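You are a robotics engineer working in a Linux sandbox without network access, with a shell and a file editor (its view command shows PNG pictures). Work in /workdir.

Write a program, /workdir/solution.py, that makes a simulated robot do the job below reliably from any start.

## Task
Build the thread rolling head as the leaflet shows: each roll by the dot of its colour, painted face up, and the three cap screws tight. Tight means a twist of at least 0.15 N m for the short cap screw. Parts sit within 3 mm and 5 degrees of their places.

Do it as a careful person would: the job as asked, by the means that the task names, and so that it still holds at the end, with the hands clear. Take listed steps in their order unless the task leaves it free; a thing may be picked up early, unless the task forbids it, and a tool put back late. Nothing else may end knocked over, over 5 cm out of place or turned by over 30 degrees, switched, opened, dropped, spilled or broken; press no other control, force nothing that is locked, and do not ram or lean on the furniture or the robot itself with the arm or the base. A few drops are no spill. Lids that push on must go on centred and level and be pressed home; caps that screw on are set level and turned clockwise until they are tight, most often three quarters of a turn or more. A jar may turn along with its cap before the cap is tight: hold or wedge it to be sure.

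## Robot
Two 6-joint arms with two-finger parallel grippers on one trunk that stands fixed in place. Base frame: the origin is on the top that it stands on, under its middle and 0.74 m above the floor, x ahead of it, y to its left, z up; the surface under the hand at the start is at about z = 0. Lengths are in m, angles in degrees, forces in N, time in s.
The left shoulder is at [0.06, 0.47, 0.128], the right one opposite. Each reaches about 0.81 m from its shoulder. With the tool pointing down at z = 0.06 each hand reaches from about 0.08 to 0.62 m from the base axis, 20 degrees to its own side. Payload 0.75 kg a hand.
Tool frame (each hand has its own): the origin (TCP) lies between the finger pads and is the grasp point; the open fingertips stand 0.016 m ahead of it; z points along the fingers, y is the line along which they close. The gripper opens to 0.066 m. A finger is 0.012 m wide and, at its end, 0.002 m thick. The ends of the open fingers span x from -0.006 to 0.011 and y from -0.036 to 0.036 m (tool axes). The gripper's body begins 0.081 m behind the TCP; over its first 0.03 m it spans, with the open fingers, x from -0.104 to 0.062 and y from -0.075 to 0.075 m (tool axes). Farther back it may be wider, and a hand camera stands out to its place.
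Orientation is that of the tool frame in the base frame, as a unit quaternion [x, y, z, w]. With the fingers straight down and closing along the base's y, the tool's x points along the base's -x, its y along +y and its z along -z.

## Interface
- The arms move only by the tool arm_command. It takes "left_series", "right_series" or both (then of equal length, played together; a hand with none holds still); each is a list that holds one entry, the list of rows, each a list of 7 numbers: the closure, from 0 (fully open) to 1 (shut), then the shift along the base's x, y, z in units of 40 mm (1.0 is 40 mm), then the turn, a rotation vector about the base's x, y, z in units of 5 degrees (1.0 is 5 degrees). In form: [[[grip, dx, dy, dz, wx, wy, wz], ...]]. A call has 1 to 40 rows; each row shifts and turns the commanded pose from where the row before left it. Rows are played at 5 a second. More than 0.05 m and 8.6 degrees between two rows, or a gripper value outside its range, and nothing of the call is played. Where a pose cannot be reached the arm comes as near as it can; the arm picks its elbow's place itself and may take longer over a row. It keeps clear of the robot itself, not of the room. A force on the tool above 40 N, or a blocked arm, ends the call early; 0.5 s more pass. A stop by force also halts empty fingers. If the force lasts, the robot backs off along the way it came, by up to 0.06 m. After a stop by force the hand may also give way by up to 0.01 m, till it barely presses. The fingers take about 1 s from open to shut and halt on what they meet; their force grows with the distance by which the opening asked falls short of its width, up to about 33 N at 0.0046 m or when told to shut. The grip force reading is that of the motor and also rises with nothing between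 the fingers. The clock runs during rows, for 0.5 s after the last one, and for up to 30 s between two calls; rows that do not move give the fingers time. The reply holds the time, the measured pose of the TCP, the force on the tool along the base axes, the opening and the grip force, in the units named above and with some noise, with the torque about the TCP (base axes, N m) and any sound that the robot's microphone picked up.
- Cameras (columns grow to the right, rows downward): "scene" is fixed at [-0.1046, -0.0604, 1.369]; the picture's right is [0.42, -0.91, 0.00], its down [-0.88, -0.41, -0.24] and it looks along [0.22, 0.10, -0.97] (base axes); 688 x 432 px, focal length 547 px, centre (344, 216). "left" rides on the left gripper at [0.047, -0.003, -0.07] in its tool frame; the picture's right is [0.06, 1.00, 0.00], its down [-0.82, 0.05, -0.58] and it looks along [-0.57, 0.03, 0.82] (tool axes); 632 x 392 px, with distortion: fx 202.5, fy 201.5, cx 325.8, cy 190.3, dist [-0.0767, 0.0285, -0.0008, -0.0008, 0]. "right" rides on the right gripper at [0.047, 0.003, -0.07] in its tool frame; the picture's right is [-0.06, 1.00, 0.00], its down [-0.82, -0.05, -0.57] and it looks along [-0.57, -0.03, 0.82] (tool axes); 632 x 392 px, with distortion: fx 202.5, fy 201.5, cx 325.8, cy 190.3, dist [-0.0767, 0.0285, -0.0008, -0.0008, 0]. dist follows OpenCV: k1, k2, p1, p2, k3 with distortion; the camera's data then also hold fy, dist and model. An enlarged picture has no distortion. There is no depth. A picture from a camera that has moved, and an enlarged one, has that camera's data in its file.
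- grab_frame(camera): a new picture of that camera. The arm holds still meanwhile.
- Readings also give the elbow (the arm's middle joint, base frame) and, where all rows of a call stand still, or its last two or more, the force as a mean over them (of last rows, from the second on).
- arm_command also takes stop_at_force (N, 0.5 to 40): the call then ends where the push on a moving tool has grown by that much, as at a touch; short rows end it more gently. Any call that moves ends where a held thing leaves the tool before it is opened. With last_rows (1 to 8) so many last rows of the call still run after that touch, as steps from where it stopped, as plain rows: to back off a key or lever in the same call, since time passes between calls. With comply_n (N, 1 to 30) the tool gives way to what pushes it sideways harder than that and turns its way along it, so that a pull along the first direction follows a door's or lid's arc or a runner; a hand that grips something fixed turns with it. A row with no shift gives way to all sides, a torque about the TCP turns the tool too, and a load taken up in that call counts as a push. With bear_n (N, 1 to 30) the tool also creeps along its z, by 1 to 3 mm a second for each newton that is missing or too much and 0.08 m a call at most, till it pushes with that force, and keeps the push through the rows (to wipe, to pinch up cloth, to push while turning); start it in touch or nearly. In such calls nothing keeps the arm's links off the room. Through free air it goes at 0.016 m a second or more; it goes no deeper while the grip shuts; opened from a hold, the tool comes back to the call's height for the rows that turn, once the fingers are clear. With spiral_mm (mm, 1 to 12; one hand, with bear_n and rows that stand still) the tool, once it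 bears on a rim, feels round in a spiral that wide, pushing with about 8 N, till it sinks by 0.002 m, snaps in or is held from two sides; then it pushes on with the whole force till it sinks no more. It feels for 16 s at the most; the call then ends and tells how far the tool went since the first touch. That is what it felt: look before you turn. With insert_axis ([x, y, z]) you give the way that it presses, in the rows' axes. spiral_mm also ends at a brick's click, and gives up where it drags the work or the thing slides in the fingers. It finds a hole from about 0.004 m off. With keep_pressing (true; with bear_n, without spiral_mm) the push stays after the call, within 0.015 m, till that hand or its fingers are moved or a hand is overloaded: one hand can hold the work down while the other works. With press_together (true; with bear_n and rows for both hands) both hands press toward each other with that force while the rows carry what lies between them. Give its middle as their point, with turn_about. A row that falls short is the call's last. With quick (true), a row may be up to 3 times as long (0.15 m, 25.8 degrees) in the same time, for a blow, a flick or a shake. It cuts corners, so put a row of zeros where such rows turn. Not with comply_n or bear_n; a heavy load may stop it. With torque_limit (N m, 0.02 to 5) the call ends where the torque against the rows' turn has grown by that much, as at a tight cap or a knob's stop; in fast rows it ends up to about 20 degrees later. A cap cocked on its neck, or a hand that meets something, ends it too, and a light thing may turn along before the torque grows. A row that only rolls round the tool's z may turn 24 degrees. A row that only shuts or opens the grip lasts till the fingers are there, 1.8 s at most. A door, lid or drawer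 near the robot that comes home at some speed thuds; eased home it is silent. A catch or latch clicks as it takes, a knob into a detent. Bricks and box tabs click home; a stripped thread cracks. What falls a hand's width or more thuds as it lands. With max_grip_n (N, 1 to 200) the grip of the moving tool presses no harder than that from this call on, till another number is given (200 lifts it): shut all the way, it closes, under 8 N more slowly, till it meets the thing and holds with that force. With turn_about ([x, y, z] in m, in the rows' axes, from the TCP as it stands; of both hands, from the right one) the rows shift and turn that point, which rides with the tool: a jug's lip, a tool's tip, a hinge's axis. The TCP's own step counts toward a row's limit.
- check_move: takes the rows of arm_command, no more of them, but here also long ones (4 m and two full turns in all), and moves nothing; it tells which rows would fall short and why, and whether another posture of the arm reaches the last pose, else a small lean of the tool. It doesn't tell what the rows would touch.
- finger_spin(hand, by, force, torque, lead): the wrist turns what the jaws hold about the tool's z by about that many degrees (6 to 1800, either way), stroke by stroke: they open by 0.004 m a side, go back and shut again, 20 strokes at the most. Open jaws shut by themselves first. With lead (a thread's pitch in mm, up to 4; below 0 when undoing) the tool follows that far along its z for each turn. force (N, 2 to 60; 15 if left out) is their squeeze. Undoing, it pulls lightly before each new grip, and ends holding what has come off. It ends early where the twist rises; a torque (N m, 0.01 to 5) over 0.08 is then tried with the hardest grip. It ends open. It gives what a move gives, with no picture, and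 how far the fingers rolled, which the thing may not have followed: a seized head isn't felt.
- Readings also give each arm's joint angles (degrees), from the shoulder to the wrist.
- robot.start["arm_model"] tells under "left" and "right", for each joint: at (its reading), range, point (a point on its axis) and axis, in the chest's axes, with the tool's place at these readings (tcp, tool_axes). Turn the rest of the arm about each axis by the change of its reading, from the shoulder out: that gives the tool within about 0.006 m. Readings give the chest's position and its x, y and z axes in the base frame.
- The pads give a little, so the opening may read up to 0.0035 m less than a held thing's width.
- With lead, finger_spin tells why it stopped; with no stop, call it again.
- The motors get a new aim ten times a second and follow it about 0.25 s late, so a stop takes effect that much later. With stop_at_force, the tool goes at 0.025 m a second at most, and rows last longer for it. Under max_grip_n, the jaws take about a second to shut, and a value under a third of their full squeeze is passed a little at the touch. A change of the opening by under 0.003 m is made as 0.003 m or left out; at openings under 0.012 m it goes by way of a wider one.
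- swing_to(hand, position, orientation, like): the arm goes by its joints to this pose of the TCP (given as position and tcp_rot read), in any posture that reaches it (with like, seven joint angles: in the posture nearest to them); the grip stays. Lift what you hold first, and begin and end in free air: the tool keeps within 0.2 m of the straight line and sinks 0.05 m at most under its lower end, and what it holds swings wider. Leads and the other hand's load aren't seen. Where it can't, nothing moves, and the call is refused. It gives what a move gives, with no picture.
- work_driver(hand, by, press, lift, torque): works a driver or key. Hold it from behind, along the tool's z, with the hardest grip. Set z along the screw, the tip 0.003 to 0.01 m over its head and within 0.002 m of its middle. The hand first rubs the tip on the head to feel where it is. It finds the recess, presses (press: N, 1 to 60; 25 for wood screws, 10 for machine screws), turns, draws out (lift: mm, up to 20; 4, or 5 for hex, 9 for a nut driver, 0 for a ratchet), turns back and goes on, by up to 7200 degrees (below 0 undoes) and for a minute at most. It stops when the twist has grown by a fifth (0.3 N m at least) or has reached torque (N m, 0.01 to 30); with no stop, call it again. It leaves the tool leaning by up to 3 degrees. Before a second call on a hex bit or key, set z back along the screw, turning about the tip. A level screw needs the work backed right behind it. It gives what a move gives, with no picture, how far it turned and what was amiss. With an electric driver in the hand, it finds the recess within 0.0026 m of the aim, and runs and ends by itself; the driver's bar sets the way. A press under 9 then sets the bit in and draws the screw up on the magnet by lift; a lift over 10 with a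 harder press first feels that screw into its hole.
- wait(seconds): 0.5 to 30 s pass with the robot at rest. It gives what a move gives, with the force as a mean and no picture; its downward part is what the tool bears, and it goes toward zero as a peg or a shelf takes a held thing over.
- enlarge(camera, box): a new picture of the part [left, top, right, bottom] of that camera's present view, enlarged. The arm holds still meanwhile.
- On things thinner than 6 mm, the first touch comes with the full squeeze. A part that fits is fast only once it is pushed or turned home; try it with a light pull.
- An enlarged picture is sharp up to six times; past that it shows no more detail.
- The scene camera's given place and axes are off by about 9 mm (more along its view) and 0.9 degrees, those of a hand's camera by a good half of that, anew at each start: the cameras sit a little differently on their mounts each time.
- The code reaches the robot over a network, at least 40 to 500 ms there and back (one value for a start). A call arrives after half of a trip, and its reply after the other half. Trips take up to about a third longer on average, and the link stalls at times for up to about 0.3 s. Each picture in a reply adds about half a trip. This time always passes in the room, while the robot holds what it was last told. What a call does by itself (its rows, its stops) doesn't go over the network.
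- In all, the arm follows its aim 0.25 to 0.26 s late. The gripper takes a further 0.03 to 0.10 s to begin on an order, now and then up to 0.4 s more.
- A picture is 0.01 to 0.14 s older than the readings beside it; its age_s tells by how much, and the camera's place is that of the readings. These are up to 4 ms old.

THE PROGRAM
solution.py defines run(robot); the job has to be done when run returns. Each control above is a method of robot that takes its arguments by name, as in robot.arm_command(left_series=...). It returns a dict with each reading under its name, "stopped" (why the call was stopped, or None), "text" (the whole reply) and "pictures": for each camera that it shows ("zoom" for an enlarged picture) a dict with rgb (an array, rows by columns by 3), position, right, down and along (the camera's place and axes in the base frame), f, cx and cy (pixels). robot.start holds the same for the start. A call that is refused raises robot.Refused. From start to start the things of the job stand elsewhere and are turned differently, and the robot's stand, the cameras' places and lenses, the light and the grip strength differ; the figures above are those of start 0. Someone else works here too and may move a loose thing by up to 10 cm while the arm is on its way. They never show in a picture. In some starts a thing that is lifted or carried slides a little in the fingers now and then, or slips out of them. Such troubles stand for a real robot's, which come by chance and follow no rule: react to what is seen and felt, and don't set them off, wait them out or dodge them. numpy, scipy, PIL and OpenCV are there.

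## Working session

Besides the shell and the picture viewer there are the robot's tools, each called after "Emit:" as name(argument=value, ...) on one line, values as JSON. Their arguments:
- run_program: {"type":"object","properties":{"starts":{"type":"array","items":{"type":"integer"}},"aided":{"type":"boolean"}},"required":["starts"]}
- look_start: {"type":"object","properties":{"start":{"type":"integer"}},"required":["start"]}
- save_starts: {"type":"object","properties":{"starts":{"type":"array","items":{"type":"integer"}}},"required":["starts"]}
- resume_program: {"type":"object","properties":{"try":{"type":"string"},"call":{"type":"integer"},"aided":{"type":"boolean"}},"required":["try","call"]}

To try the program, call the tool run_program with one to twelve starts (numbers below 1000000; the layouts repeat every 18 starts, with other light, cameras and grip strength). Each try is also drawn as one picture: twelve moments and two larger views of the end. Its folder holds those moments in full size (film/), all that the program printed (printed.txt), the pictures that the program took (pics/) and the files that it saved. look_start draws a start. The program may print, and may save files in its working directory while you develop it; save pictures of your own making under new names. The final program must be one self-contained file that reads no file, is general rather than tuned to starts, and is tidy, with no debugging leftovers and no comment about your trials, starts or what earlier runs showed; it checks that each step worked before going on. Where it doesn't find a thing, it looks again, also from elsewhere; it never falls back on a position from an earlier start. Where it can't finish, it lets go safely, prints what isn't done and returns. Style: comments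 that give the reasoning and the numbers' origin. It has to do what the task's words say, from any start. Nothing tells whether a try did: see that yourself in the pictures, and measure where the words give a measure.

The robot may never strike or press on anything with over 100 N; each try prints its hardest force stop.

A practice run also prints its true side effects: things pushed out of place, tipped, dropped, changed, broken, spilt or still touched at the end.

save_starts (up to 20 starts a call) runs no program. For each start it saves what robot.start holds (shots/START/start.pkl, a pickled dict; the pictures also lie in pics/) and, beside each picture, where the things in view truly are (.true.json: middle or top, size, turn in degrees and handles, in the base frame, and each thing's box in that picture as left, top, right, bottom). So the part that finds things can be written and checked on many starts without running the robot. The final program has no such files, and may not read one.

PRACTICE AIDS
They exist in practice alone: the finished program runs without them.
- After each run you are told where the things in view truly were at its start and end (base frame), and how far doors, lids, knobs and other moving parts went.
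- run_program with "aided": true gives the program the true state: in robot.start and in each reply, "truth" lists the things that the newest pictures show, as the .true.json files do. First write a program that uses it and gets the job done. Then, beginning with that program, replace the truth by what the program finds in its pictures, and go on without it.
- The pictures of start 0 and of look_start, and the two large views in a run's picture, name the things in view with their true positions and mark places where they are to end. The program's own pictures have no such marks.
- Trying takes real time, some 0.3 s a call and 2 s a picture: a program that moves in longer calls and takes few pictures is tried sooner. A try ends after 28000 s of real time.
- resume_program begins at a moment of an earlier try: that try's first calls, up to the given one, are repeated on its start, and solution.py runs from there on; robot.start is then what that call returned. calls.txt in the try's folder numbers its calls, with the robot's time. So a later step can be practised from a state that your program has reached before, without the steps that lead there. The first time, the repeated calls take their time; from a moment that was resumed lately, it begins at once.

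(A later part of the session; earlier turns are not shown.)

```bash
cd /workdir; cat src/p4*.py src/p5*.py src/p6*.py
```

```text
# ---------------------------------------------------------------- finding things in a picture
# Colour patches propose places; a thing counts as found where its outline then fits the edges.

ON_BENCH = (0.02, 0.02, 1.0 * MM, 0.15 * DEG, 0.15 * DEG, 0.3)      # how a resting thing may stray
AT_LEVEL = (0.02, 0.02, 0.15 * MM, 0.1 * DEG, 0.1 * DEG, 0.3)       # one too small to tell its distance
ANYHOW = (0.02, 0.02, 0.02, 0.1, 0.1, 0.1)


def best_of(things, least_support, least_seen=0.3):
    """The best supported of some fits as a list of one, or an empty list."""
    things = [t for t in things if t.support >= least_support and t.seen >= least_seen]
    return sorted(things, key=lambda t: t.support * t.seen**0.3)[-1:]


def refit(shot, shape, pose, sigma, reach, solids=()):
    """A coarse fit and a fine one after it."""
    coarse = fit(shot, shape, pose, sigma, reach, solids=solids)
    if sigma is not ANYHOW:         # the second fit must not stray from the level any farther
        coarse.pose.p[2] = pose.p[2]
    return fit(shot, shape, coarse.pose, sigma, 1.5 * MM, solids=solids) if coarse.support > 0.12 else coarse


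def find_body(shot, shape, rolls):
    """The body by any two of its coloured marks: the dots, and the rolls that it carries."""
    marks = [[(np.r_[dot, BODY_TOP] * MM, 45, 200)] for dot in DOTS]
    for i in rolls:
        marks[i].append((np.r_[SEATS[i], BODY_TOP + RING_HEIGHT + ROLL_HEIGHT] * MM, 300, 750))
    seen = [[(mark, blob.centre) for mark, least, most in own for blob in shot.blobs(shot.mask(paint), mark[2], least, most)]
            for paint, own in zip(PAINTS, marks)]
    found = []
    for first, second in itertools.combinations(seen, 2):
        for (mark_a, a), (mark_b, b) in itertools.product(first, second):
            model, apart = (mark_b - mark_a)[:2], (b - a)[:2]
            size = length(model) / length(apart)
            if abs(size - 1) > 0.17:
                continue
            R = about(EZ, np.arctan2(*apart[::-1]) - np.arctan2(*model[::-1]))
            middle = (a + b) / 2
            if not shot.arm.calibrated:             # the marks' spacing tells the distance better
                middle = shot.camera.p + (middle - shot.camera.p) * size
            pose = Pose(middle - R @ (mark_a + mark_b) / 2, R)
            found.append(refit(shot, shape, pose, ON_BENCH if shot.arm.calibrated else ANYHOW, 5 * MM))
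    return best_of(found, 0.55)


def find_annuli(shot, shape, paint, area):
    """Rings and upright rolls, by their coloured faces of that area (mm^2)."""
    found = []
    for blob in shot.blobs(shot.mask(paint), shape.height, 0.5 * area, 1.9 * area):
        thing = refit(shot, shape, resting(shape, blob.centre), ON_BENCH, 4 * MM)
        face = thing.pose(rim(shape.width * 0.37, shape.height))
        if shot.share(paint, face) > 0.7:
            found += best_of([thing], 0.52, 0.5)
    return found


def find_plate(shot):
    """The plate by its black boss amid pale metal; its turn is found by trying."""
    found = []
    for blob in shot.blobs(shot.mask("black"), 17 * MM, 300, 2200):
        around = blob.centre * (1, 1, 0) + rim(31 * MM, PLATE_TOP * MM, count=24)
        if shot.share("pale", around) > 0.35:
            found += [refit(shot, PLATE, resting(PLATE, blob.centre, yaw * DEG), ON_BENCH, 6 * MM)
                      for yaw in range(0, 120, 15)]
    return best_of(found, 0.55, 0.45)


def find_lying_screws(shot):
    found = []
    for blob in shot.blobs(shot.mask("black"), 5 * MM, 130, 600):
        if 20 * MM < blob.length < 48 * MM and shot.share("mat", blob.centre + rim(21 * MM, 0, count=24)) > 0.5:
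            found += best_of([refit(shot, SCREW, resting(SCREW, blob.centre, blob.yaw + back, SCREW_TILT), AT_LEVEL, 3 * MM)
                              for back in (0, np.pi)], 0.55, 0.7)
    return found


def find_blocks(shot):
    """Both blocks, by their pale tops. The spindle block must show both its ends; the screw block
    one end, and the key's yellow handle over the other."""
    found = []
    # Strips narrower than a spindle are dropped, or they would join a block to what is behind it.
    size = int(12 * MM * shot.f / shot.camera.p[2]) | 1
    pale = cv2.morphologyEx(shot.mask("pale").astype(np.uint8), cv2.MORPH_OPEN, np.ones((size, size)))
    for blob in shot.blobs(pale, BLOCK_TOP * MM, 2000, 14000):
        if not (blob.length > 0.08 and 0.025 < blob.width < 0.075):
            continue
        fits = []
        for shape, yaw, side in itertools.product((SPINDLE_BLOCK, SCREW_BLOCK), blob.yaw + np.array([0, np.pi]), (0, 12 * MM)):
            along = heading(yaw)
            end = np.percentile((blob.points - blob.centre) @ along, 0.5) + side    # the patch may take in a side
            thing = refit(shot, shape, resting(shape, blob.centre + (end + shape.half) * along, yaw), ON_BENCH, 8 * MM)
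            ends = [np.sum(way * thing.proof[:, 0] > shape.half - 0.1 * MM) >= 5 for way in (-1, 1)]
            handle = thing.pose(KEY + np.outer(np.linspace(-0.025, 0.025, 9), EY))
            if ends[0] and (ends[1] if shape is SPINDLE_BLOCK else shot.share("yellow", handle) > 0.5):
                fits.append(thing)
        found += best_of(fits, 0.6, 0.7)
    return found


def find_standing(shot, holder):
    """The spindles or screws that stand in a block's holes."""
    shape = SPINDLE if holder.shape is SPINDLE_BLOCK else SCREW
    fits = [fit(shot, shape, holder.pose * hole, (1 * MM, 1 * MM) + AT_LEVEL[2:], 2.5 * MM, solids=holder.solids)
            for hole in holder.shape.holes]
    return [thing for thing in fits if thing.support > 0.55 and len(thing.proof) >= 22]


def strange_patches(shot, shape, solids):
    """Patches on the mat, of about a part's size, that the known solids do not account for."""
    size = int(3 * MM * shot.f / shot.camera.p[2]) | 1      # drops slivers beside those solids
    mask = cv2.morphologyEx(shot.mask("not mat", solids).astype(np.uint8), cv2.MORPH_OPEN, np.ones((size, size)))
    area = shape.width * shape.height / MM**2
    blobs = shot.blobs(mask, min(shape.width, shape.height) / 2, 0.15 * area, 9 * area)
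    return [blob for blob in blobs if 0 < blob.centre[0] < 0.65 and abs(blob.centre[1]) < 0.65]


def find_lying_spindles(shot, solids, yaw=0.0):
    """The flanks of a lying spindle mirror the mat and show no edges, so its grey back has to do.
    Its ends are alike; the one nearer to yaw is taken for its top."""
    found = []
    for blob in strange_patches(shot, SPINDLE, solids):
        if 50 * MM < blob.length < 72 * MM and blob.width < 16 * MM and shot.share("grey", blob.points) > 0.4:
            pose = resting(SPINDLE, blob.centre, yaw + wrap(2 * (blob.yaw - yaw)) / 2, np.pi / 2)
            found.append(Thing(SPINDLE, pose, 1.0, shot.sees(pose(SPINDLE.corners), solids).mean(), shot.scale(blob.centre)))
    return found


def find_fallen(shot, shape, solids):
    """A dropped part, however it has come to rest; solids are those of the known things."""
    found = find_lying_spindles(shot, solids) if shape is SPINDLE else []
    for blob in [] if found else strange_patches(shot, shape, solids):
        fits = []
        for pose in upright_at(shape, (0, 0)) + overturned_at(shape, (0, 0)) + lying_at(shape, (0, 0)) * (shape is not SPINDLE):
            place = shot.on_level(shot.project(blob.centre), pose(shape.middle)[2])
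            fits.append(refit(shot, shape, pose.shifted(place * (1, 1, 0)), AT_LEVEL, 6 * MM, solids))
        if max(f.support for f in fits) > .45: shot.arm.robot.say('  fallen?', shape.name, blob.centre / MM, blob.area, np.array([f.support * 100 for f in fits]).astype(int), max(fits, key=lambda f: f.support).seen)  #DBG
        found += best_of(fits, 0.62, 0.6)
    return found


def find_leaflet(shots):
    """The leaflet by its front edge: the longest straight line, about across the bench, at which
    the mat turns to paper. It stands behind the parts, more than 0.42 m out."""
    x, y = np.meshgrid(np.arange(0.42, 0.68, 2 * MM), np.arange(-0.4, 0.6, 5 * MM), indexing="ij")
    grid, edge = np.dstack([x, y, 0 * x]), np.zeros(x.shape, bool)
    for shot in shots:
        colours = shot.sample(shot.project(grid))
        seen = shot.sees(grid.reshape(-1, 3)).reshape(x.shape)
        mat, paper = (is_paint(paint, colours) & seen for paint in ("mat", "pale"))
        edge[4:-4] |= mat[:-8] & paper[5:-3] & ~paper[4:-4] & ~mat[8:]
    points, lines = grid[edge], []
    for yaw in np.arange(-20, 20) * DEG:
        for distance in np.arange(0.40, 0.70, 2 * MM):
            lines.append((np.abs(points @ heading(yaw) - distance) < 4 * MM, yaw, distance))
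    on, yaw, distance = max(lines, key=lambda line: line[0].sum())
    if on.sum() < 30:
        return []
    across = np.percentile(points[on] @ heading(yaw + np.pi / 2), (1, 99))
    # Where less than its width was seen, it may stand either way from that.
    return [Thing(LEAFLET, flat(0, 0, 0, yaw) * flat(distance, middle), 1, 1, 1)
            for middle in (across[0] + 0.21, across[1] - 0.21)]


def find_loose(shot):
    """All the parts and blocks on the bench that a picture shows."""
    found = find_annuli(shot, RING, "yellow", 290) + find_plate(shot) + find_lying_screws(shot) + find_blocks(shot)
    for shape, paint in zip(ROLLS, PAINTS):
        found += find_annuli(shot, shape, paint, 520)
    return found


# ---------------------------------------------------------------- what is where

FINGER_SKIN = FINGER.skin(5 * MM)
HAND_SKIN = np.vstack([solid.skin(16 * MM) for solid in HAND])
FAR = 30 * MM           # gaps wider than this are all the same
# The leaflet's steps. A seat is known by its key: the part's shape and the spindle's or post's number.
STEPS = [[(shape, i) for i, shape in enumerate(shapes)] for shapes in ([SPINDLE] * 3, [RING] * 3, ROLLS, [PLATE], [SCREW] * 3)]
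PARTS = [shape for keys in STEPS for shape, _ in keys]
THE_PLATE = (PLATE, 0)
THREAD = 8 * MM         # how far a screw that rests on its thread is above its seat


def hand_points(opening, load=None):
    """Points on the hand and its load in the tool frame, and the gap that each must keep: little
    at the fingertips, which are placed exactly, more where the hand's shape is only roughly known."""
    finger = FINGER_SKIN + opening / 2 * EY
    points = np.vstack([finger, finger * (1, -1, 1), HAND_SKIN] + ([load.pose(load.shape.skin)] if load else []))
    return points, np.interp(points[:, 2], (-0.08, -0.03, TIP), (8 * MM, 1.5 * MM, 1 * MM))


def seat(shape, i):
    """The pose of a part in the finished head, at the i-th spindle or post, in the body's frame."""
    place, z = {SPINDLE: (SEATS[i], BODY_TOP - JOURNAL), RING: (SEATS[i], BODY_TOP), PLATE: ((0, 0), POST_TOP),
                SCREW: (POSTS[i], POST_TOP + PLATE_TOP - SHANK)}.get(shape, (SEATS[i], BODY_TOP + RING_HEIGHT))
    return Pose(np.r_[place, z] * MM)


def unscrewed(key):
    """The pose of a part that has just been put on: a screw still stands above its seat."""
    return seat(*key).shifted(THREAD * EZ * (key[0] is SCREW))


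class Bench:
    """The things on the bench as they were last seen, and the head as far as it is built."""

    def __init__(self, arms):
        self.fixed = [Thing(TRUNK, Pose())] + [Thing(STAND, flat(*arm.shoulder[:2])) for arm in arms]
        self.arms, self.things = arms, [Thing(UNSEEN, Pose())]
        self.head = None
        self.mounted = {}       # (shape, i): the part, in the body's frame

    def all_of(self, shape):
        return [thing for thing in self.things if thing.shape is shape]

    def choices(self, shape):
        """The loose parts of a kind; a lying spindle twice, as either end may be its top."""
        things = self.all_of(shape)
        over = Pose(2 * shape.middle, about(EY, np.pi))
        return things + [Thing(shape, t.pose * over) for t in things if shape is SPINDLE and lying(t.pose)]

    def count(self, shape):
        """How many things of a kind are known: on the bench, on the head or in a hand."""
        known = self.things + list(self.mounted.values()) + [arm.held for arm in self.arms if arm.held]
        return sum(thing.shape is shape for thing in known)

    def missing(self):
        """The kinds of things that must be somewhere but have not all been seen."""
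        wanted = PARTS + [SPINDLE_BLOCK, SCREW_BLOCK, LEAFLET]
        return [shape for shape in dict.fromkeys(wanted) if self.count(shape) < wanted.count(shape)]

    def forget(self):
        """Drop the loose parts, which are to be found anew. The blocks and the leaflet stay in the
        way where they were, until they are seen again."""
        self.things = [Thing(t.shape, t.pose) for t in self.things if t.shape in (SPINDLE_BLOCK, SCREW_BLOCK, LEAFLET)]

    def note(self, thing):
        """Take in a sighting; of two sightings of one thing the better stays."""
        single = PARTS.count(thing.shape) < 2
        same = [t for t in self.all_of(thing.shape) if single or length(t.centre - thing.centre) < 12 * MM]
        if all(t.quality < thing.quality for t in same):
            self.things = [t for t in self.things if t not in same] + [thing]

    def swap(self, old, new=None):
        self.things = [t for t in self.things if length(t.centre - old.centre) > 1 * MM] + ([new] if new else [])

    def step(self):
        """The seats of the leaflet's first step that is not finished, or else of its last."""
        return next((keys for keys in STEPS if any(key not in self.mounted for key in keys)), STEPS[-1])

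    def open_seats(self):
        """The seats at which the next part may go on."""
        keys = [key for key in self.step() if key not in self.mounted]
        return [key for key in keys if key[0] is keys[0][0]]

    def height(self, key):
        """How far a part on the head is above its seat."""
        return self.mounted[key].pose.p[2] - seat(*key).p[2]

    def head_shape(self):
        """The body with what it carries. These parts have play, so only its own edges are used."""
        solids = [solid for part in self.mounted.values() for solid in part.solids]
        edges = BODY.top
        for solid in solids:
            edges = edges[solid.gap(edges[:, 0] + 0.5 * MM * EZ) > 0]
        return Shape("head", BODY.solids + solids, [edges], hiding=BODY.hiding + solids)

    def mount(self, key, pose=None):
        """Count a part as on the head, at a pose in the body's frame; with none, as not on it."""
        self.mounted.pop(key, None)
        if pose:
            self.mounted[key] = Thing(key[0], pose)
        self.head = Thing(self.head_shape(), self.head.pose)

    def solids_near(self, thing):
        """What might hide pieces of a thing."""
        others = [t for t in self.things + [self.head] if t and t is not thing and t.shape.name != "unseen"]
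        return [solid for t in others if 2 * MM < length(t.centre - thing.centre) < 0.16 for solid in t.solids]

    def free_places(self, shape, but=None):
        """Places on the bench with room for a part and the fingers, the most central first."""
        spots = np.array([(x, y, 5 * MM) for x in np.arange(0.18, 0.45, 0.02) for y in np.arange(-0.2, 0.42, 0.02)])
        others = [t for t in self.fixed + self.things + [self.head] if t is not but]
        room = np.min([solid.gap(spots) for t in others for solid in t.obstacles], 0)
        spots = spots[room > length((shape.corners - shape.middle)).max() + 25 * MM]
        return sorted(spots, key=lambda spot: length(spot[:2] - (0.30, 0.04)))

    def room(self, p, R, hand, but=None):
        """For tool poses (n, 3) and (n, 3, 3): how much farther than it must the hand stays from
        the bench and from all the things but one."""
        points, reserve = hand
        at = (points @ np.swapaxes(R, 1, 2) + p[:, None]).reshape(-1, 3)
        gaps = np.minimum(at[:, 2], FAR)
        for thing in self.fixed + self.things + [self.head]:
            if thing is None or thing is but:
                continue
            corners = thing.pose(thing.shape.corners)
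            low, high = corners.min(0) - FAR, corners.max(0) + FAR
            near = np.flatnonzero((at[:, 2] < high[2]) & (at[:, 0] > low[0]) & (at[:, 0] < high[0])
                                  & (at[:, 1] > low[1]) & (at[:, 1] < high[1]))
            for solid in thing.obstacles if len(near) else ():
                gaps[near] = np.minimum(gaps[near], solid.gap(at[near]))
        return (gaps.reshape(len(p), len(points)) - reserve).min(1, initial=FAR)


# ---------------------------------------------------------------- choosing poses and ways

RISE = 65 * MM                  # the hand comes and goes straight up and down by at least this
TO_TAKE, TO_LET_GO = 10 * MM, 6 * MM        # how much wider than a part the fingers open
CLEAR = 12 * MM                 # kept from everything in fast moves, which cut corners
LOOK = unit([-0.15, 0, 1])      # the middle of what the camera sees past the fingers, in the tool frame
SPINS = np.arange(24) * 15 * DEG


def costs(bench, arm, p, R, hand, but=None):
    """What speaks against each of the tool poses for taking or leaving a part; inf: impossible."""
    q = arm.solve(p, R, SPARE)
    lean = angle_between(R[:, :, 2], -EZ)
    fine = ~np.isnan(q[:, 0] + arm.solve(p + RISE * EZ, R, SPARE / 2)[:, 0]) & (lean < 62 * DEG)
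    cost = np.full(len(p), np.inf)
    q, room = q[fine], bench.room(p[fine], R[fine], hand, but)
    cost[fine] = ((lean[fine] / (25 * DEG))**2 + 4 * np.maximum(1 - room / (3.5 * MM), 0) + np.where(room < 0, np.inf, 0)
                  + np.maximum(1 - room / (15 * MM), 0) + (q[:, 3] / (70 * DEG))**2 + (q[:, 5] / (140 * DEG))**4
                  + np.maximum(1 - q[:, 4] / (35 * DEG), 0) * 8 + (np.maximum(70 * DEG - q[:, 2], 0) / (12 * DEG))**2
                  + (np.maximum(q[:, 2] - 140 * DEG, 0) / (6 * DEG))**2
                  + sum(12 * np.exp(-(length(q - bad) / (15 * DEG))**2) for bad in arm.shunned))
    return cost


def grasps(bench, arm, thing):
    """The ways to take a part, the best first: each its cost, its kind and the tool's pose in the
    part's frame. Ways of one kind differ only by a turn under which the part looks the same."""
    shape, pose = thing.shape, thing.pose
    spin, lean = (x.ravel() for x in np.meshgrid(SPINS, np.arange(-24, 24) * 7.5 * DEG))
    kinds = np.arange(len(spin)) // 24 * 24 + (np.arange(len(spin)) % 8 if shape is PLATE else 0)
    if lying(pose):                 # the fingers must close level, across it
        spin = spin + np.arctan2(pose.R[2, 1], pose.R[2, 0])
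    R = pose.R @ pointing(spin, lean)
    level = (np.abs(R[:, 2, 1]) < 0.13) & (R[:, 2, 2] < -0.45)
    R, kinds = R[level], kinds[level]
    p = pose(shape.grip) - R @ PINCH
    # A low part is taken a little higher if a corner of the fingertips would touch the bench.
    p[:, 2] += np.clip(2 * MM - p[:, 2] - (FINGER.corners @ R[:, 2].T).min(0), 0, 2.5 * MM)
    cost = costs(bench, arm, p, R, hand_points(shape.width + TO_TAKE))
    return [(cost[k], kinds[k], pose.inverse() * Pose(p[k], R[k])) for k in np.argsort(cost) if cost[k] < np.inf]


def placing(bench, arm, shape, hold, target, but=None, graze=0.0):
    """The best way to leave a part, held so, at a target: its cost and the part's pose there.
    graze is how much nearer to things the hand may come than is planned for otherwise."""
    poses = [target * flat(0, 0, 0, spin) for spin in (THIRDS if shape is PLATE else SPINS)]
    if lying(target):
        drop = [abs((pose * hold).R[2, 1]) for pose in poses]
        poses = [pose for pose, d in zip(poses, drop) if d < min(drop) + 0.05]
    tools = [pose * hold for pose in poses]
    points, reserve = hand_points(shape.width + TO_LET_GO)
    cost = costs(bench, arm, np.array([t.p for t in tools]), np.array([t.R for t in tools]),
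                 (points, reserve - graze), but)
    return cost.min(), poses[np.argmin(cost)]


def transfer(bench, arm, thing, target, ways=None):
    """The best hold with which an arm can both take a part and leave it at a target: its cost and
    the tool's pose in the part's frame."""
    best, tried = (np.inf, None), set()
    for cost, kind, hold in grasps(bench, arm, thing) if ways is None else ways:
        if cost >= best[0]:
            break
        if kind not in tried:
            tried.add(kind)
            best = min(best, (cost + placing(bench, arm, thing.shape, hold, target, thing)[0], hold), key=lambda b: b[0])
    return best


def route(bench, arm, goal):
    """Rows to the pose goal: straight up as far as needed, across, and straight down."""
    hand, here = hand_points(arm.opening, arm.held), arm.pose
    step = (25 if arm.held else 35) * MM

    def raised(pose, level):
        higher = [pose.shifted(up * EZ) for up in np.arange(max(level - pose.p[2], 0), 0, -0.01)]
        return next((x for x in higher if arm.reaches(x)), pose)

    if not arm.reaches(goal):
        raise Trouble("a pose is out of reach")
    for detour, level in itertools.product((False, True), (0, 0.06, 0.09, 0.12, 0.15, 0.18, 0.22, 0.26, 0.32)):
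        start, end = raised(here, level), raised(goal, level)
        stops = [arm.q if start is here else arm.solve(start.p, start.R), arm.solve(end.p, end.R)]
        if detour:                  # by way of a pose over the middle of the bench
            stops.insert(1, arm.solve(np.array([0.28, arm.shoulder[1] / 2, 0.28]), pointing(0)))
        legs = list(zip(stops, stops[1:]))
        checked = np.array([stops[0]] + [q for a, b in legs for q in arm.between(a, b, 15 * MM)])
        if bench.room(*arm.tools(checked), hand).min() < CLEAR:
            continue
        try:
            return ((arm.line(start, step) if start is not here else []) + [q for a, b in legs for q in arm.between(a, b, step)]
                    + (arm.line(goal, 20 * MM, end) if end is not goal else []))
        except Trouble:
            continue
    raise Trouble("there is no free way")


def views(bench, arm, point, distances, tilts, asides=(0,)):
    """Readings at which the camera sees a point from these distances and tilts (degrees), that far
    aside in its picture, with the hand well clear; and each one's distance and tilt."""
    yaw, way, tilt, aside, far = (x.ravel() for x in np.meshgrid(
        np.arange(12) * 30 * DEG, np.arange(8) * 45 * DEG, np.multiply(tilts, DEG), np.multiply(asides, DEG), distances))
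    R = turn(heading(way) * tilt[:, None]) @ pointing(yaw, np.arcsin(LOOK[0]))
    p = point - far[:, None] * (R @ about(EX, aside) @ LOOK) - R @ arm.mount.p
    q = arm.solve(p, R, SPARE)
    fine = (np.abs(q[:, 3]) < 75 * DEG) & (q[:, 4] > 25 * DEG) & (np.abs(q[:, 5]) < 140 * DEG) & ((tilt > 0) | (way == 0))
    fine &= (q[:, 1] > -35 * DEG) & (length((p - arm.shoulder)[:, :2]) > 0.16)      # else it folds onto itself
    for bad in arm.shunned:
        fine &= length(q - bad) > 15 * DEG
    fine[fine] = bench.room(p[fine], R[fine], [x[::4] for x in hand_points(FULL_OPENING, arm.held)]) > 1.7 * CLEAR
    return q[fine], far[fine], tilt[fine]


def varied_views(bench, arm, point, count=8):
    """Views for the calibration: each as unlike the others as can be in its joint angles, and near."""
    q, far, _ = views(bench, arm, point, (0.17, 0.24, 0.32, 0.42), (12, 27, 42))
    if len(q) < 10 * count:         # the point is far from this arm
        q, far, _ = views(bench, arm, point, (0.24, 0.32, 0.42, 0.52), (0, 14, 28, 42), (-30, -15, 0, 15, 30))
    if len(q) < count:
        raise Trouble(f"the {arm.name} camera cannot look at the body")
    scaled, chosen = q * (1, 1, 1, 1, 1, 0.5), [np.argmin(far)]
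    while len(chosen) < count:
        chosen.append(np.argmax(length(scaled[:, None] - scaled[chosen]).min(1) / far**0.7))
    return [arm.true(x) for x in sorted(q[chosen], key=lambda x: x[5])]


def vantage(bench, arm, near):
    """A pose like near, but shifted so that the camera sees enough of the head past the load, and
    the load against the mat rather than against the head."""
    ahead = unit(near.R[:, 0] * (1, 1, 0))
    shifts = [x * ahead + y * np.cross(EZ, ahead) + z * EZ for x, y, z in
              itertools.product((0, -0.03, -0.06, 0.04), (0, -0.05, 0.05, -0.08, 0.08, -0.12, 0.12), (0, 0.04, 0.09))]
    poses = [near.shifted(d) for d in shifts if arm.reaches(near.shifted(d))] or [near]
    room = bench.room(np.array([x.p for x in poses]), np.array([x.R for x in poses]), hand_points(arm.opening, arm.held))
    backdrop = drum(57, 0, 80).at(bench.head.pose)

    def merit(pose):
        view = View(arm, pose)
        beyond = view.on_level(view.project(pose(arm.held.pose(arm.held.shape.corners))), 0)
        return (min(view.visible(bench.head.shape, bench.head.pose)[1], 0.3) - length(pose.p - near.p)
                - 0.3 * backdrop.hides(view.camera.p, beyond).mean())

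    return max([near] + [pose for pose, free in zip(poses, room) if free > CLEAR], key=merit)
```

```bash
cd /workdir; cat src/p7*.py src/p8_*.py
```

```text
# ---------------------------------------------------------------- moving and looking

# The picture above the open fingers, in zooms that overlap by a block's length.
ZOOMS = [[left, 0, left + 340, 211] for left in (10, 150, 290)]


class Looking:
    """Both arms at the bench: how they get about, calibrate themselves and find the things."""

    def __init__(self, robot):
        self.robot = robot
        self.left, self.right = self.arms = Arm(robot, "left"), Arm(robot, "right")
        self.bench = Bench(self.arms)
        self.parked = set()

    def go(self, arm, goal):
        """Bring a hand to a pose, with the other one out of the way. Empty fingers end as wide
        open as there is room for, since they then hide the least."""
        for other in self.arms:
            if other is not arm:
                self.park(other)
        self.parked.discard(arm)
        wide = arm.opening if arm.held else max(
            (FULL_OPENING, 50 * MM, 35 * MM, 20 * MM),
            key=lambda opening: min(self.bench.room(goal.p[None], goal.R[None], hand_points(opening))[0], 5 * MM))
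        if wide < arm.opening - 3 * MM:
            arm.set_opening(wide)
        arm.play(route(self.bench, arm, goal))
        if wide > arm.opening + 3 * MM:
            arm.set_opening(wide)

    def park(self, arm):
        if arm not in self.parked:
            arm.play(route(self.bench, arm, Pose((0.28, 1.05 * arm.shoulder[1], 0.27), pointing(0))))
            self.parked.add(arm)

    def gets_to(self, arm, view):
        """Go to a pose to look from; one that cannot be had is done without."""
        try:
            self.go(arm, view)
        except Trouble:
            return False
        return True

    def pictures_from(self, arm, pose):
        return [arm.shoot(box) for box in ZOOMS] if self.gets_to(arm, pose) else []

    def sweep(self, arm):
        """Pictures of the arm's side of the bench, in three strips that overlap."""
        y = 0.28 if arm is self.left else -0.17
        return [shot for x, lean in ((0.38, 12), (0.30, -2), (0.20, -7))
                for shot in self.pictures_from(arm, Pose((x, y, 0.33), pointing(0, lean * DEG)))]

    def closer_pictures(self):
        """Pictures of the bench piece by piece, from other sides than the sweep's."""
        for arm, ys in ((self.left, (0.08, 0.28, 0.48)), (self.right, (-0.02, -0.22, -0.42))):
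            for y, x in itertools.product(ys, (0.46, 0.29, 0.12)):
                q, far, tilt = views(self.bench, arm, np.array([x, y, 0]), (0.33, 0.42), (0, 12, 27))
                if len(q):
                    turned = np.abs(arm.tools(q)[1][:, 0, 0])
                    best = np.argmin(tilt + far + 0.3 * turned + 0.05 * length(q - arm.q))
                    yield self.pictures_from(arm, arm.true(q[best]))

    def close_ups(self, point, radius, count=3):
        """Close pictures of a place, each from another side. The arms move on only when the next
        one is asked for."""
        options = [(arm, arm.true(q), far / 0.2 + length(q - arm.q) / 5 + bool(arm.held)) for arm in self.arms
                   for q, far, _ in zip(*views(self.bench, arm, point, (0.19, 0.25, 0.33), (15, 30, 42)))]
        sides = np.array([(tool * arm.mount).p - point for arm, tool, _ in options])
        novelty = np.full(len(options), 70 * DEG)
        for _ in range(count if options else 0):
            best = np.argmin([cost + (arm in self.parked) for arm, _, cost in options] - 3 * novelty)
            novelty = np.minimum(novelty, angle_between(sides, sides[best]))
            arm, tool, _ = options[best]
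            if self.gets_to(arm, tool):
                yield arm.shoot_at(point, radius)

    def find_head(self, shots):
        """The best sighting of the head in the pictures, and the picture that gave it."""
        bench, shape = self.bench, self.bench.head_shape()
        rolls = [i for i, roll in enumerate(ROLLS) if (roll, i) in bench.mounted]
        found = []
        for shot in shots:
            unmoved = bench.head and best_of([fit(shot, shape, bench.head.pose, ON_BENCH, 3 * MM, 8 * MM)], 0.75, 0.25)
            found += [(head, shot) for head in unmoved or find_body(shot, shape, rolls)]
        return max(found, key=lambda pair: pair[0].quality, default=(None, None))

    def calibrate(self, arm, place):
        """Calibrate an arm on views of the body; returns the body's pose in the arm's own frame."""
        seen = []
        for pose in varied_views(self.bench, arm, place):
            if self.gets_to(arm, pose):
                head, shot = self.find_head([arm.shoot_at(place, 85 * MM)])
                if head:
                    seen.append((shot.q, shot.camera.inverse() * head.pose))
        if len(seen) >= 6:
            body, misfit = arm.calibrate(seen)
            self.robot.say('calibrated', arm.name, len(seen), misfit, arm.offset / DEG)  #DBG
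            if misfit < 2:
                return body
        raise Trouble(f"the {arm.name} arm's views of the body do not agree")

    def get_bearings(self):
        """Calibrate both arms; returns the sweeps that were taken for it."""
        for arm in self.arms:
            arm.offset, arm.base, arm.mount = np.zeros(6), Pose(), arm.read_mount
        shots = self.sweep(self.left)
        for pictures in itertools.chain([shots], self.closer_pictures()):
            head, first = self.find_head(pictures)
            if head:
                break
        else:
            raise Trouble("the body is nowhere to be seen")
        shots += self.sweep(self.right)
        self.robot.tag = 'cal'  #DBG
        for_right, for_left = (self.calibrate(arm, head.centre) for arm in (self.right, self.left))
        # From here on the body stands level on z = 0, where the left arm sees it.
        body = flat(*for_left.p[:2], 0, for_left.yaw)
        self.left.base, self.right.base = body * for_left.inverse(), body * for_right.inverse()
        # That holds for both arms only if it has stayed put since its first picture.
        then = first.arm.true(first.q) * first.arm.mount * first.camera.inverse() * head.pose
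        self.robot.say('body', body.p / MM, body.yaw / DEG, 'then', (then.p - body.p) / MM, wrap(then.yaw - body.yaw) / DEG, 'right base', (self.right.base(body.p) - body.p) / MM, rotvec(self.right.base.R) / DEG)  #DBG
        if length((then.p - body.p)[:2]) > 6 * MM or abs(wrap(then.yaw - body.yaw)) > 2.5 * DEG:
            raise Trouble("the body was moved during the calibration")
        self.bench.head = Thing(head.shape, body)
        for arm in self.arms:
            arm.calibrated = True
            self.robot.note('cal', arm.name, offset=arm.offset, mount=arm.mount, base=arm.base)  #DBG
        for shot in shots:
            shot.locate(shot.arm.true(shot.q))
        return shots

    def survey(self):
        """Find the head and the loose things anew; returns the pictures."""
        self.robot.tag = 'survey'  #DBG
        bench = self.bench
        shots = self.sweep(self.left) + self.sweep(self.right) if self.left.calibrated else self.get_bearings()
        self.robot.tag = 'survey'  #DBG
        for pictures in itertools.chain([shots], self.closer_pictures()):
            head, _ = self.find_head(pictures)
            if head:
                break
        else:
            raise Trouble("the head is nowhere to be seen")
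        bench.head = Thing(head.shape, levelled(head.pose, BODY_TOP * MM))
        bench.forget()
        bench.things += [] if bench.all_of(LEAFLET) else find_leaflet(shots)
        for shot in shots:
            self.take_in(shot)
        self.robot.say('survey: missing', [s.name for s in bench.missing()], 'head', bench.head.pose.p / MM, head.support, ' '.join(f'{t.shape.name}({t.centre[0]*1e3:.0f},{t.centre[1]*1e3:.0f})' for t in bench.things))  #DBG
        return shots

    def take_in(self, shot):
        """Note the loose things in a picture, but for what is seen on the head or on the leaflet."""
        bench = self.bench
        screens = [solid for thing in bench.all_of(LEAFLET)[:1] + [bench.head] for solid in thing.solids]
        for thing in find_loose(shot):
            if shot.sees(thing.centre[None], screens)[0]:
                bench.note(thing)
        for holder in bench.all_of(SPINDLE_BLOCK) + bench.all_of(SCREW_BLOCK):
            for thing in find_standing(shot, holder):
                bench.note(thing)


# ---------------------------------------------------------------- taking and placing parts

# How far a thing may stray from where it is expected: along, then about x, y and z.
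STANDING = (5 * MM, 5 * MM, 1 * MM, 1 * DEG, 1 * DEG, 10 * DEG)
HEAD = (5 * MM, 5 * MM, 1.5 * MM, 0.2 * DEG, 0.2 * DEG, 5 * DEG)
IN_HAND = (1.5 * MM, 0.2 * MM, 1 * MM, 0.3 * DEG, 1.5 * DEG, 1.5 * DEG)     # the jaws fix its y
PLAY = (2 * MM, 2 * MM, 0.3 * MM, 0.2 * DEG, 0.2 * DEG, 3 * DEG)            # the plate on its spindles
ON_HEAD = (1 * MM, 1 * MM, 4 * MM, 1.5 * DEG, 1.5 * DEG, 3 * DEG)
# The share of its outline that a part on the head must show. A roll's grey flank is lost there.
SEATED_SUPPORT = {SPINDLE: 0.55, RING: 0.7, PLATE: 0.55, SCREW: 0.65, **dict.fromkeys(ROLLS, 0.4)}

# Heights above its seat at which a part can catch on its way down: the hole's rim, the spindle's
# top and shoulder, or the plate's top and the post's.
SPINDLE_TOP = BODY_TOP - JOURNAL + SPINDLE_LENGTH
CATCHES = {SPINDLE: [JOURNAL], RING: [SPINDLE_TOP - BODY_TOP, SPINDLE_TOP - JOURNAL - BODY_TOP],
           PLATE: [SPINDLE_TOP - POST_TOP], SCREW: [SHANK, SHANK - PLATE_TOP]}
CATCHES.update({roll: [height - RING_HEIGHT for height in CATCHES[RING]] for roll in ROLLS})
OVER_HEAD = 0.125       # fingertips at this height are clear of the finished head


class Handling(Looking):
    """Takes parts and leaves them, with a look before and after each move."""

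    def __init__(self, robot):
        super().__init__(robot)
        self.handled = set()    # the kinds of parts that the fingers have been at
        self.doubtful = []      # keys of parts that count as on the head, but have to be seen there

    def look_at(self, arm, thing):
        """A close look at a loose part; returns it as it truly lies."""
        shot = arm.shoot_at(thing.pose(thing.shape.corners), 12 * MM)
        solids = self.bench.solids_near(thing)
        fits = [fit(shot, thing.shape, thing.pose, STANDING, 3 * MM, search, solids) for search in (0, 10 * MM)]
        self.robot.say('  look', thing.shape.name, np.ravel([(f.support * 100, f.seen * 100) for f in fits]).astype(int), (fits[0].centre - thing.centre) / MM, angle_between(fits[0].pose.axis, thing.pose.axis) / DEG)  #DBG
        if thing.shape is SPINDLE and lying(thing.pose):
            fits = find_lying_spindles(shot, solids, np.arctan2(*thing.pose.axis[1::-1]))
            self.robot.say('  lying', [(f.centre - thing.centre) / MM for f in fits])  #DBG
        for seen in best_of(fits, 0.6, 0.25):
            self.bench.swap(thing, seen)
            return seen
        arm.shunned.append(arm.q)       # it may only be hard to see from here
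        raise Trouble(f"the {thing.shape.name} is not where it was")

    def picture_of_head(self, arm):
        return arm.shoot_at(self.bench.head.pose(rim(50 * MM, 50 * MM)), 8 * MM)

    def look_at_head(self, shot, sigma=HEAD):
        """Bring the head's pose up to date from a picture, if that shows enough of it, and the
        plate's pose on it."""
        bench, head = self.bench, self.bench.head
        seen = fit(shot, head.shape, head.pose, sigma, 2.5 * MM)
        if seen.seen > 0.08:
            if seen.support < 0.7:
                seen = fit(shot, head.shape, head.pose, HEAD, 2.5 * MM, 10 * MM)
            self.robot.say('  head', seen.support, seen.seen, (seen.pose.p - head.pose.p) / MM, rotvec(seen.pose.R @ head.pose.R.T) / DEG)  #DBG
            # Light can wash out half of its edges; the rest will do if they are where they were.
            if seen.support < (0.4 if length(seen.centre - head.centre) < 1 * MM else 0.6):
                raise Trouble("the head is not where it was")
            bench.head = Thing(head.shape, levelled(seen.pose, POST_TOP * MM))
        if THE_PLATE in bench.mounted:
            self.finds_seated(shot, THE_PLATE, PLAY)

    def finds_seated(self, shot, key, sigma=ON_HEAD):
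        """Whether a picture shows a part that is counted as on the head truly in its place: within
        the task's 3 mm and 5 degrees. The plate's play and a screw's height are noted."""
        bench, shape, head = self.bench, key[0], self.bench.head.pose
        others = BODY.solids + [solid for k, part in bench.mounted.items() if k != key for solid in part.solids]
        seen = fit(shot, shape, head * bench.mounted[key].pose, sigma, 3 * MM, solids=[s.at(head) for s in others])
        found = head.inverse() * seen.pose
        off = found(shape.middle) - seat(*key)(shape.middle)
        self.robot.say('  seated' if sigma is ON_HEAD else '  play', shape.name, key[1], seen.support, seen.seen, off / MM, rotvec(found.R) / DEG)  #DBG
        if (seen.support < SEATED_SUPPORT[shape] or seen.seen < 0.1 or angle_between(found.axis, EZ) > 5 * DEG
                or length(off[:2]) > 3 * MM or not -3 * MM < off[2] < 3 * MM + THREAD * (shape is SCREW)):
            return False
        if shape is PLATE:
            bench.mount(key, flat(*levelled(found, PLATE_TOP * MM).p[:2], POST_TOP * MM, found.yaw))
        elif shape is SCREW and abs(off[2] - bench.height(key)) > 1.5 * MM:     # else its turns tell more
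            bench.mount(key, seat(*key).shifted(off[2] * EZ))
        return True

    def confirm(self, first=()):
        """Look at the doubtful parts on the head, from several sides if need be, and strike off
        those that are not seen there; returns whether all were. first are pictures at hand."""
        for shot in itertools.chain(first, self.close_ups(self.bench.head.pose(50 * MM * EZ), 60 * MM)):
            self.look_at_head(shot)
            self.doubtful = [key for key in self.doubtful if not self.finds_seated(shot, key)]
            if not self.doubtful:
                return True
        while self.doubtful:
            self.bench.mount(self.doubtful.pop())
        return False

    def inspect(self, arm, key):
        """From the hand's place over a part on the head, check that the part is seated."""
        self.doubtful = [key]
        self.go(arm, arm.pose.shifted((OVER_HEAD - arm.pose(PINCH)[2]) * EZ))
        if not self.confirm([self.picture_of_head(arm)]):
            raise Trouble(f"the {key[0].name} is not seated on the head")

    def look_at_load(self, arm):
        """Bring the load's pose in the hand up to date, as it may have slid; returns whether the
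        picture told it."""
        held = arm.held
        arm.feel_load()
        if not arm.held:
            raise Trouble(f"the {held.shape.name} has slipped out of the fingers")
        shot = arm.shoot_at(arm.pose(held.pose(held.shape.corners)), 6 * MM)
        seen = fit(shot, held.shape, shot.tool * held.pose, IN_HAND, 2 * MM, in_hand=True)
        if seen.support < 0.8:
            loose = np.multiply(IN_HAND, (3, 1, 4, 1, 4, 2))
            slid = fit(shot, held.shape, shot.tool * held.pose, loose, 4 * MM, 9 * MM, in_hand=True)
            slid = fit(shot, held.shape, slid.pose, IN_HAND, 2 * MM, in_hand=True)
            self.robot.say('  slid?', seen.support, slid.support, (slid.pose.p - seen.pose.p) @ shot.tool.R / MM)  #DBG
            seen = slid if slid.support > seen.support + 0.05 else seen
        new = shot.tool.inverse() * seen.pose
        self.robot.say('  load', seen.support, seen.seen, 'grip', (new(held.shape.grip) - held.pose(held.shape.grip)) / MM, 'foot', (new.p - held.pose.p) / MM, rotvec(new.R @ held.pose.R.T) / DEG)  #DBG
        if seen.support >= 0.5:
            arm.held = Thing(held.shape, new)
        return seen.support >= 0.5

    def take(self, arm, thing, hold):
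        """Take up a loose part; hold is the tool's pose in the part's frame."""
        shape = thing.shape
        self.go(arm, (thing.pose * hold).shifted(RISE * EZ))
        thing = self.look_at(arm, thing)
        grasp = thing.pose * hold
        if self.bench.room(grasp.p[None], grasp.R[None], hand_points(shape.width + TO_TAKE))[0] < -1.5 * MM:
            raise Trouble(f"there is no room to take the {shape.name}")
        self.handled.add(shape)
        self.come_down(arm, grasp, shape.width + TO_TAKE)
        arm.set_opening(0)
        self.robot.say('  shut', arm.opening / MM, arm.reply[arm.name + '_finger_force'], (grasp.inverse() * arm.pose).p / MM)  #DBG
        if not shape.width - SQUEEZE < arm.opening < shape.width + 1.5 * MM:
            self.let_go(arm, shape)
            raise Trouble(f"the fingers missed the {shape.name}")
        # The jaws have centred it between them and set it parallel to their faces.
        pose = arm.pose.inverse() * thing.pose
        R = about(EX, np.arctan(pose.axis[1] / pose.axis[2]) if abs(pose.axis[2]) > 0.3 else 0) @ pose.R
        arm.held = Thing(shape, Pose(pose(shape.grip) * (1, 0, 1) - R @ shape.grip, R))
        self.bench.swap(thing)
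        arm.ease_to(arm.pose.shifted(30 * MM * EZ), step=8 * MM, touching=True)

    def come_down(self, arm, grasp, opening, across=1.2 * MM):
        """From above a pose, lower the fingers to it, only that wide open."""
        arm.set_opening(opening)
        above = grasp.shifted(18 * MM * EZ)         # the fingertips are still clear of any part
        arm.ease_to(above, PINCH, 15 * MM)
        arm.trim(above, PINCH, across)
        arm.ease_to(grasp.shifted(6 * MM * EZ), PINCH, 8 * MM)
        arm.ease_to(grasp, PINCH, 4 * MM)
        if abs(arm.off_by(grasp, PINCH)[2]) > 2 * MM:
            self.robot.say('    again', arm.off_by(grasp, PINCH) / MM)  #DBG
            arm.ease_to(grasp, PINCH, 4 * MM)
        self.robot.say('    down', arm.off_by(grasp, PINCH) / MM, arm.q / DEG)  #DBG

    def let_go(self, arm, shape, up=35 * MM, wider=TO_LET_GO):
        """Open a little and draw the fingers straight up."""
        arm.held = None
        arm.set_opening(shape.width + wider)
        arm.ease_to(arm.pose.shifted(up * EZ), PINCH, 10 * MM, touching=True)

    def lower(self, arm, pose, height):
        """Lower the load gently to that height over a pose; returns how far from it it stays."""
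        hold, foot = arm.held.pose.inverse(), arm.held.pose.p
        arm.ease_to(pose.shifted(height * EZ) * hold, foot, 4 * MM, touching=True)
        self.robot.say('  lower to', height / MM, arm.off_by(pose * hold, foot) / MM, arm.force, arm.opening / MM)  #DBG
        return arm.off_by(pose * hold, foot)

    def lead_in(self, arm, key, local):
        """From above the head, lead the load down to a pose in the body's frame; returns whether
        it got there."""
        bench, shape = self.bench, key[0]
        catches, rest = np.multiply(CATCHES[shape], MM), THREAD * (shape is SCREW)

        def target(catch):
            """A screw has to find the hole of the plate first, which has some play on the body."""
            if shape is SCREW and catch == catches[0]:
                hole = bench.mounted[THE_PLATE].pose(np.r_[POSTS[key[1]], 0] * MM)
                return bench.head.pose * local.shifted((hole - local.p) * (1, 1, 0))
            return bench.head.pose * local

        def tool(height):
            return target(catches[0]).shifted((catches[0] + height) * EZ) * arm.held.pose.inverse()

        arm.ease_to(tool(14 * MM), arm.held.pose.p)
        self.look_at_head(self.picture_of_head(arm), np.multiply(HEAD, 0.1))
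        arm.ease_to(tool(6 * MM), arm.held.pose.p, 5 * MM)
        arm.trim(tool(6 * MM), arm.held.pose.p, 0.5 * MM)
        for catch in catches:
            if length(target(catch).p - target(catches[0]).p) > 1 * MM:     # push the plate into line
                self.lower(arm, target(catch), catch + 3 * MM)
            depth = min(6 * MM, catch - rest + 2 * MM)
            if self.lower(arm, target(catch), catch - depth)[2] > catch - 2 * MM and catch - depth > rest:
                return False
        off = self.lower(arm, target(0), rest - 3 * MM)
        return off[2] < rest + 2.5 * MM and length(off[:2]) < 2.5 * MM

    def way_on(self, arm, key):
        """How the load is best put on: the cost, its seated pose in the body's frame, and the
        tool's pose above that."""
        bench, shape, hold = self.bench, key[0], arm.held.pose.inverse()
        cost, pose = placing(bench, arm, shape, hold, bench.head.pose * unscrewed(key), graze=2 * MM)
        pose = pose.shifted(-THREAD * (shape is SCREW) * EZ)
        return cost, bench.head.pose.inverse() * pose, pose.shifted((CATCHES[shape][0] + 35) * MM * EZ) * hold

    def put_on(self, arm, key):
        """Put the load on the head, let go and check that it is seated."""
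        bench, shape = self.bench, key[0]
        for _ in range(4):
            self.go(arm, vantage(bench, arm, self.way_on(arm, key)[2]))
            if not self.look_at_load(arm):
                self.put_aside(arm)
                raise Trouble(f"the {shape.name} was not in the fingers as it had been taken")
            self.look_at_head(self.picture_of_head(arm))
            cost, local, above = self.way_on(arm, key)
            if cost == np.inf:
                raise Trouble(f"the {shape.name} cannot be put on as it is held")
            self.go(arm, above)
            if self.lead_in(arm, key, local):
                bench.mount(key, unscrewed(key))
                self.doubtful = [key]
                self.let_go(arm, shape, max(CATCHES[shape][0], 25) * MM)
                return self.inspect(arm, key)
            self.robot.say('CAUGHT', shape.name)  #DBG
            arm.ease_to(arm.pose.shifted((above.p[2] - arm.pose.p[2]) * EZ), step=6 * MM, touching=True)
        raise Trouble(f"the {shape.name} catches on its way down")

    def set_down(self, arm, target):
        """Leave the load on the bench at a target."""
        shape = arm.held.shape
        cost, pose = placing(self.bench, arm, shape, arm.held.pose.inverse(), target, graze=2 * MM)
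        if cost == np.inf:
            raise Trouble(f"the {shape.name} cannot be set down as it is held")
        self.go(arm, pose.shifted(30 * MM * EZ) * arm.held.pose.inverse())
        self.look_at_load(arm)
        arm.ease_to(pose.shifted(6 * MM * EZ) * arm.held.pose.inverse(), arm.held.pose.p)
        self.lower(arm, pose, -2 * MM)
        centre = arm.pose(arm.held.centre)
        self.bench.things.append(Thing(shape, pose.shifted((centre - pose(shape.middle)) * (1, 1, 0))))
        self.let_go(arm, shape, wider=(3 if shape is SPINDLE else 1) * TO_LET_GO)   # a touch would topple it

    def put_aside(self, arm):
        """Set the load down at a free place nearby, upright or lying, as the hold allows. If the
        fingertips reach past it, it is let go that much higher."""
        shape, hold = arm.held.shape, arm.held.pose.inverse()
        spots = sorted(self.bench.free_places(shape), key=lambda spot: length(spot - arm.pose.p))[:60:4]
        self.robot.say('put aside', shape.name)  #DBG
        for up in (0, 4 * MM, 8 * MM):
            poses = [pose.shifted(up * EZ) for spot in spots for pose in upright_at(shape, spot) + lying_at(shape, spot)]
            cost = [placing(self.bench, arm, shape, hold, pose, graze=2 * MM)[0] for pose in poses]
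            if min(cost, default=np.inf) < np.inf:
                return self.set_down(arm, poses[np.argmin(cost)])
        raise Trouble(f"there is no place for the {shape.name}")
```

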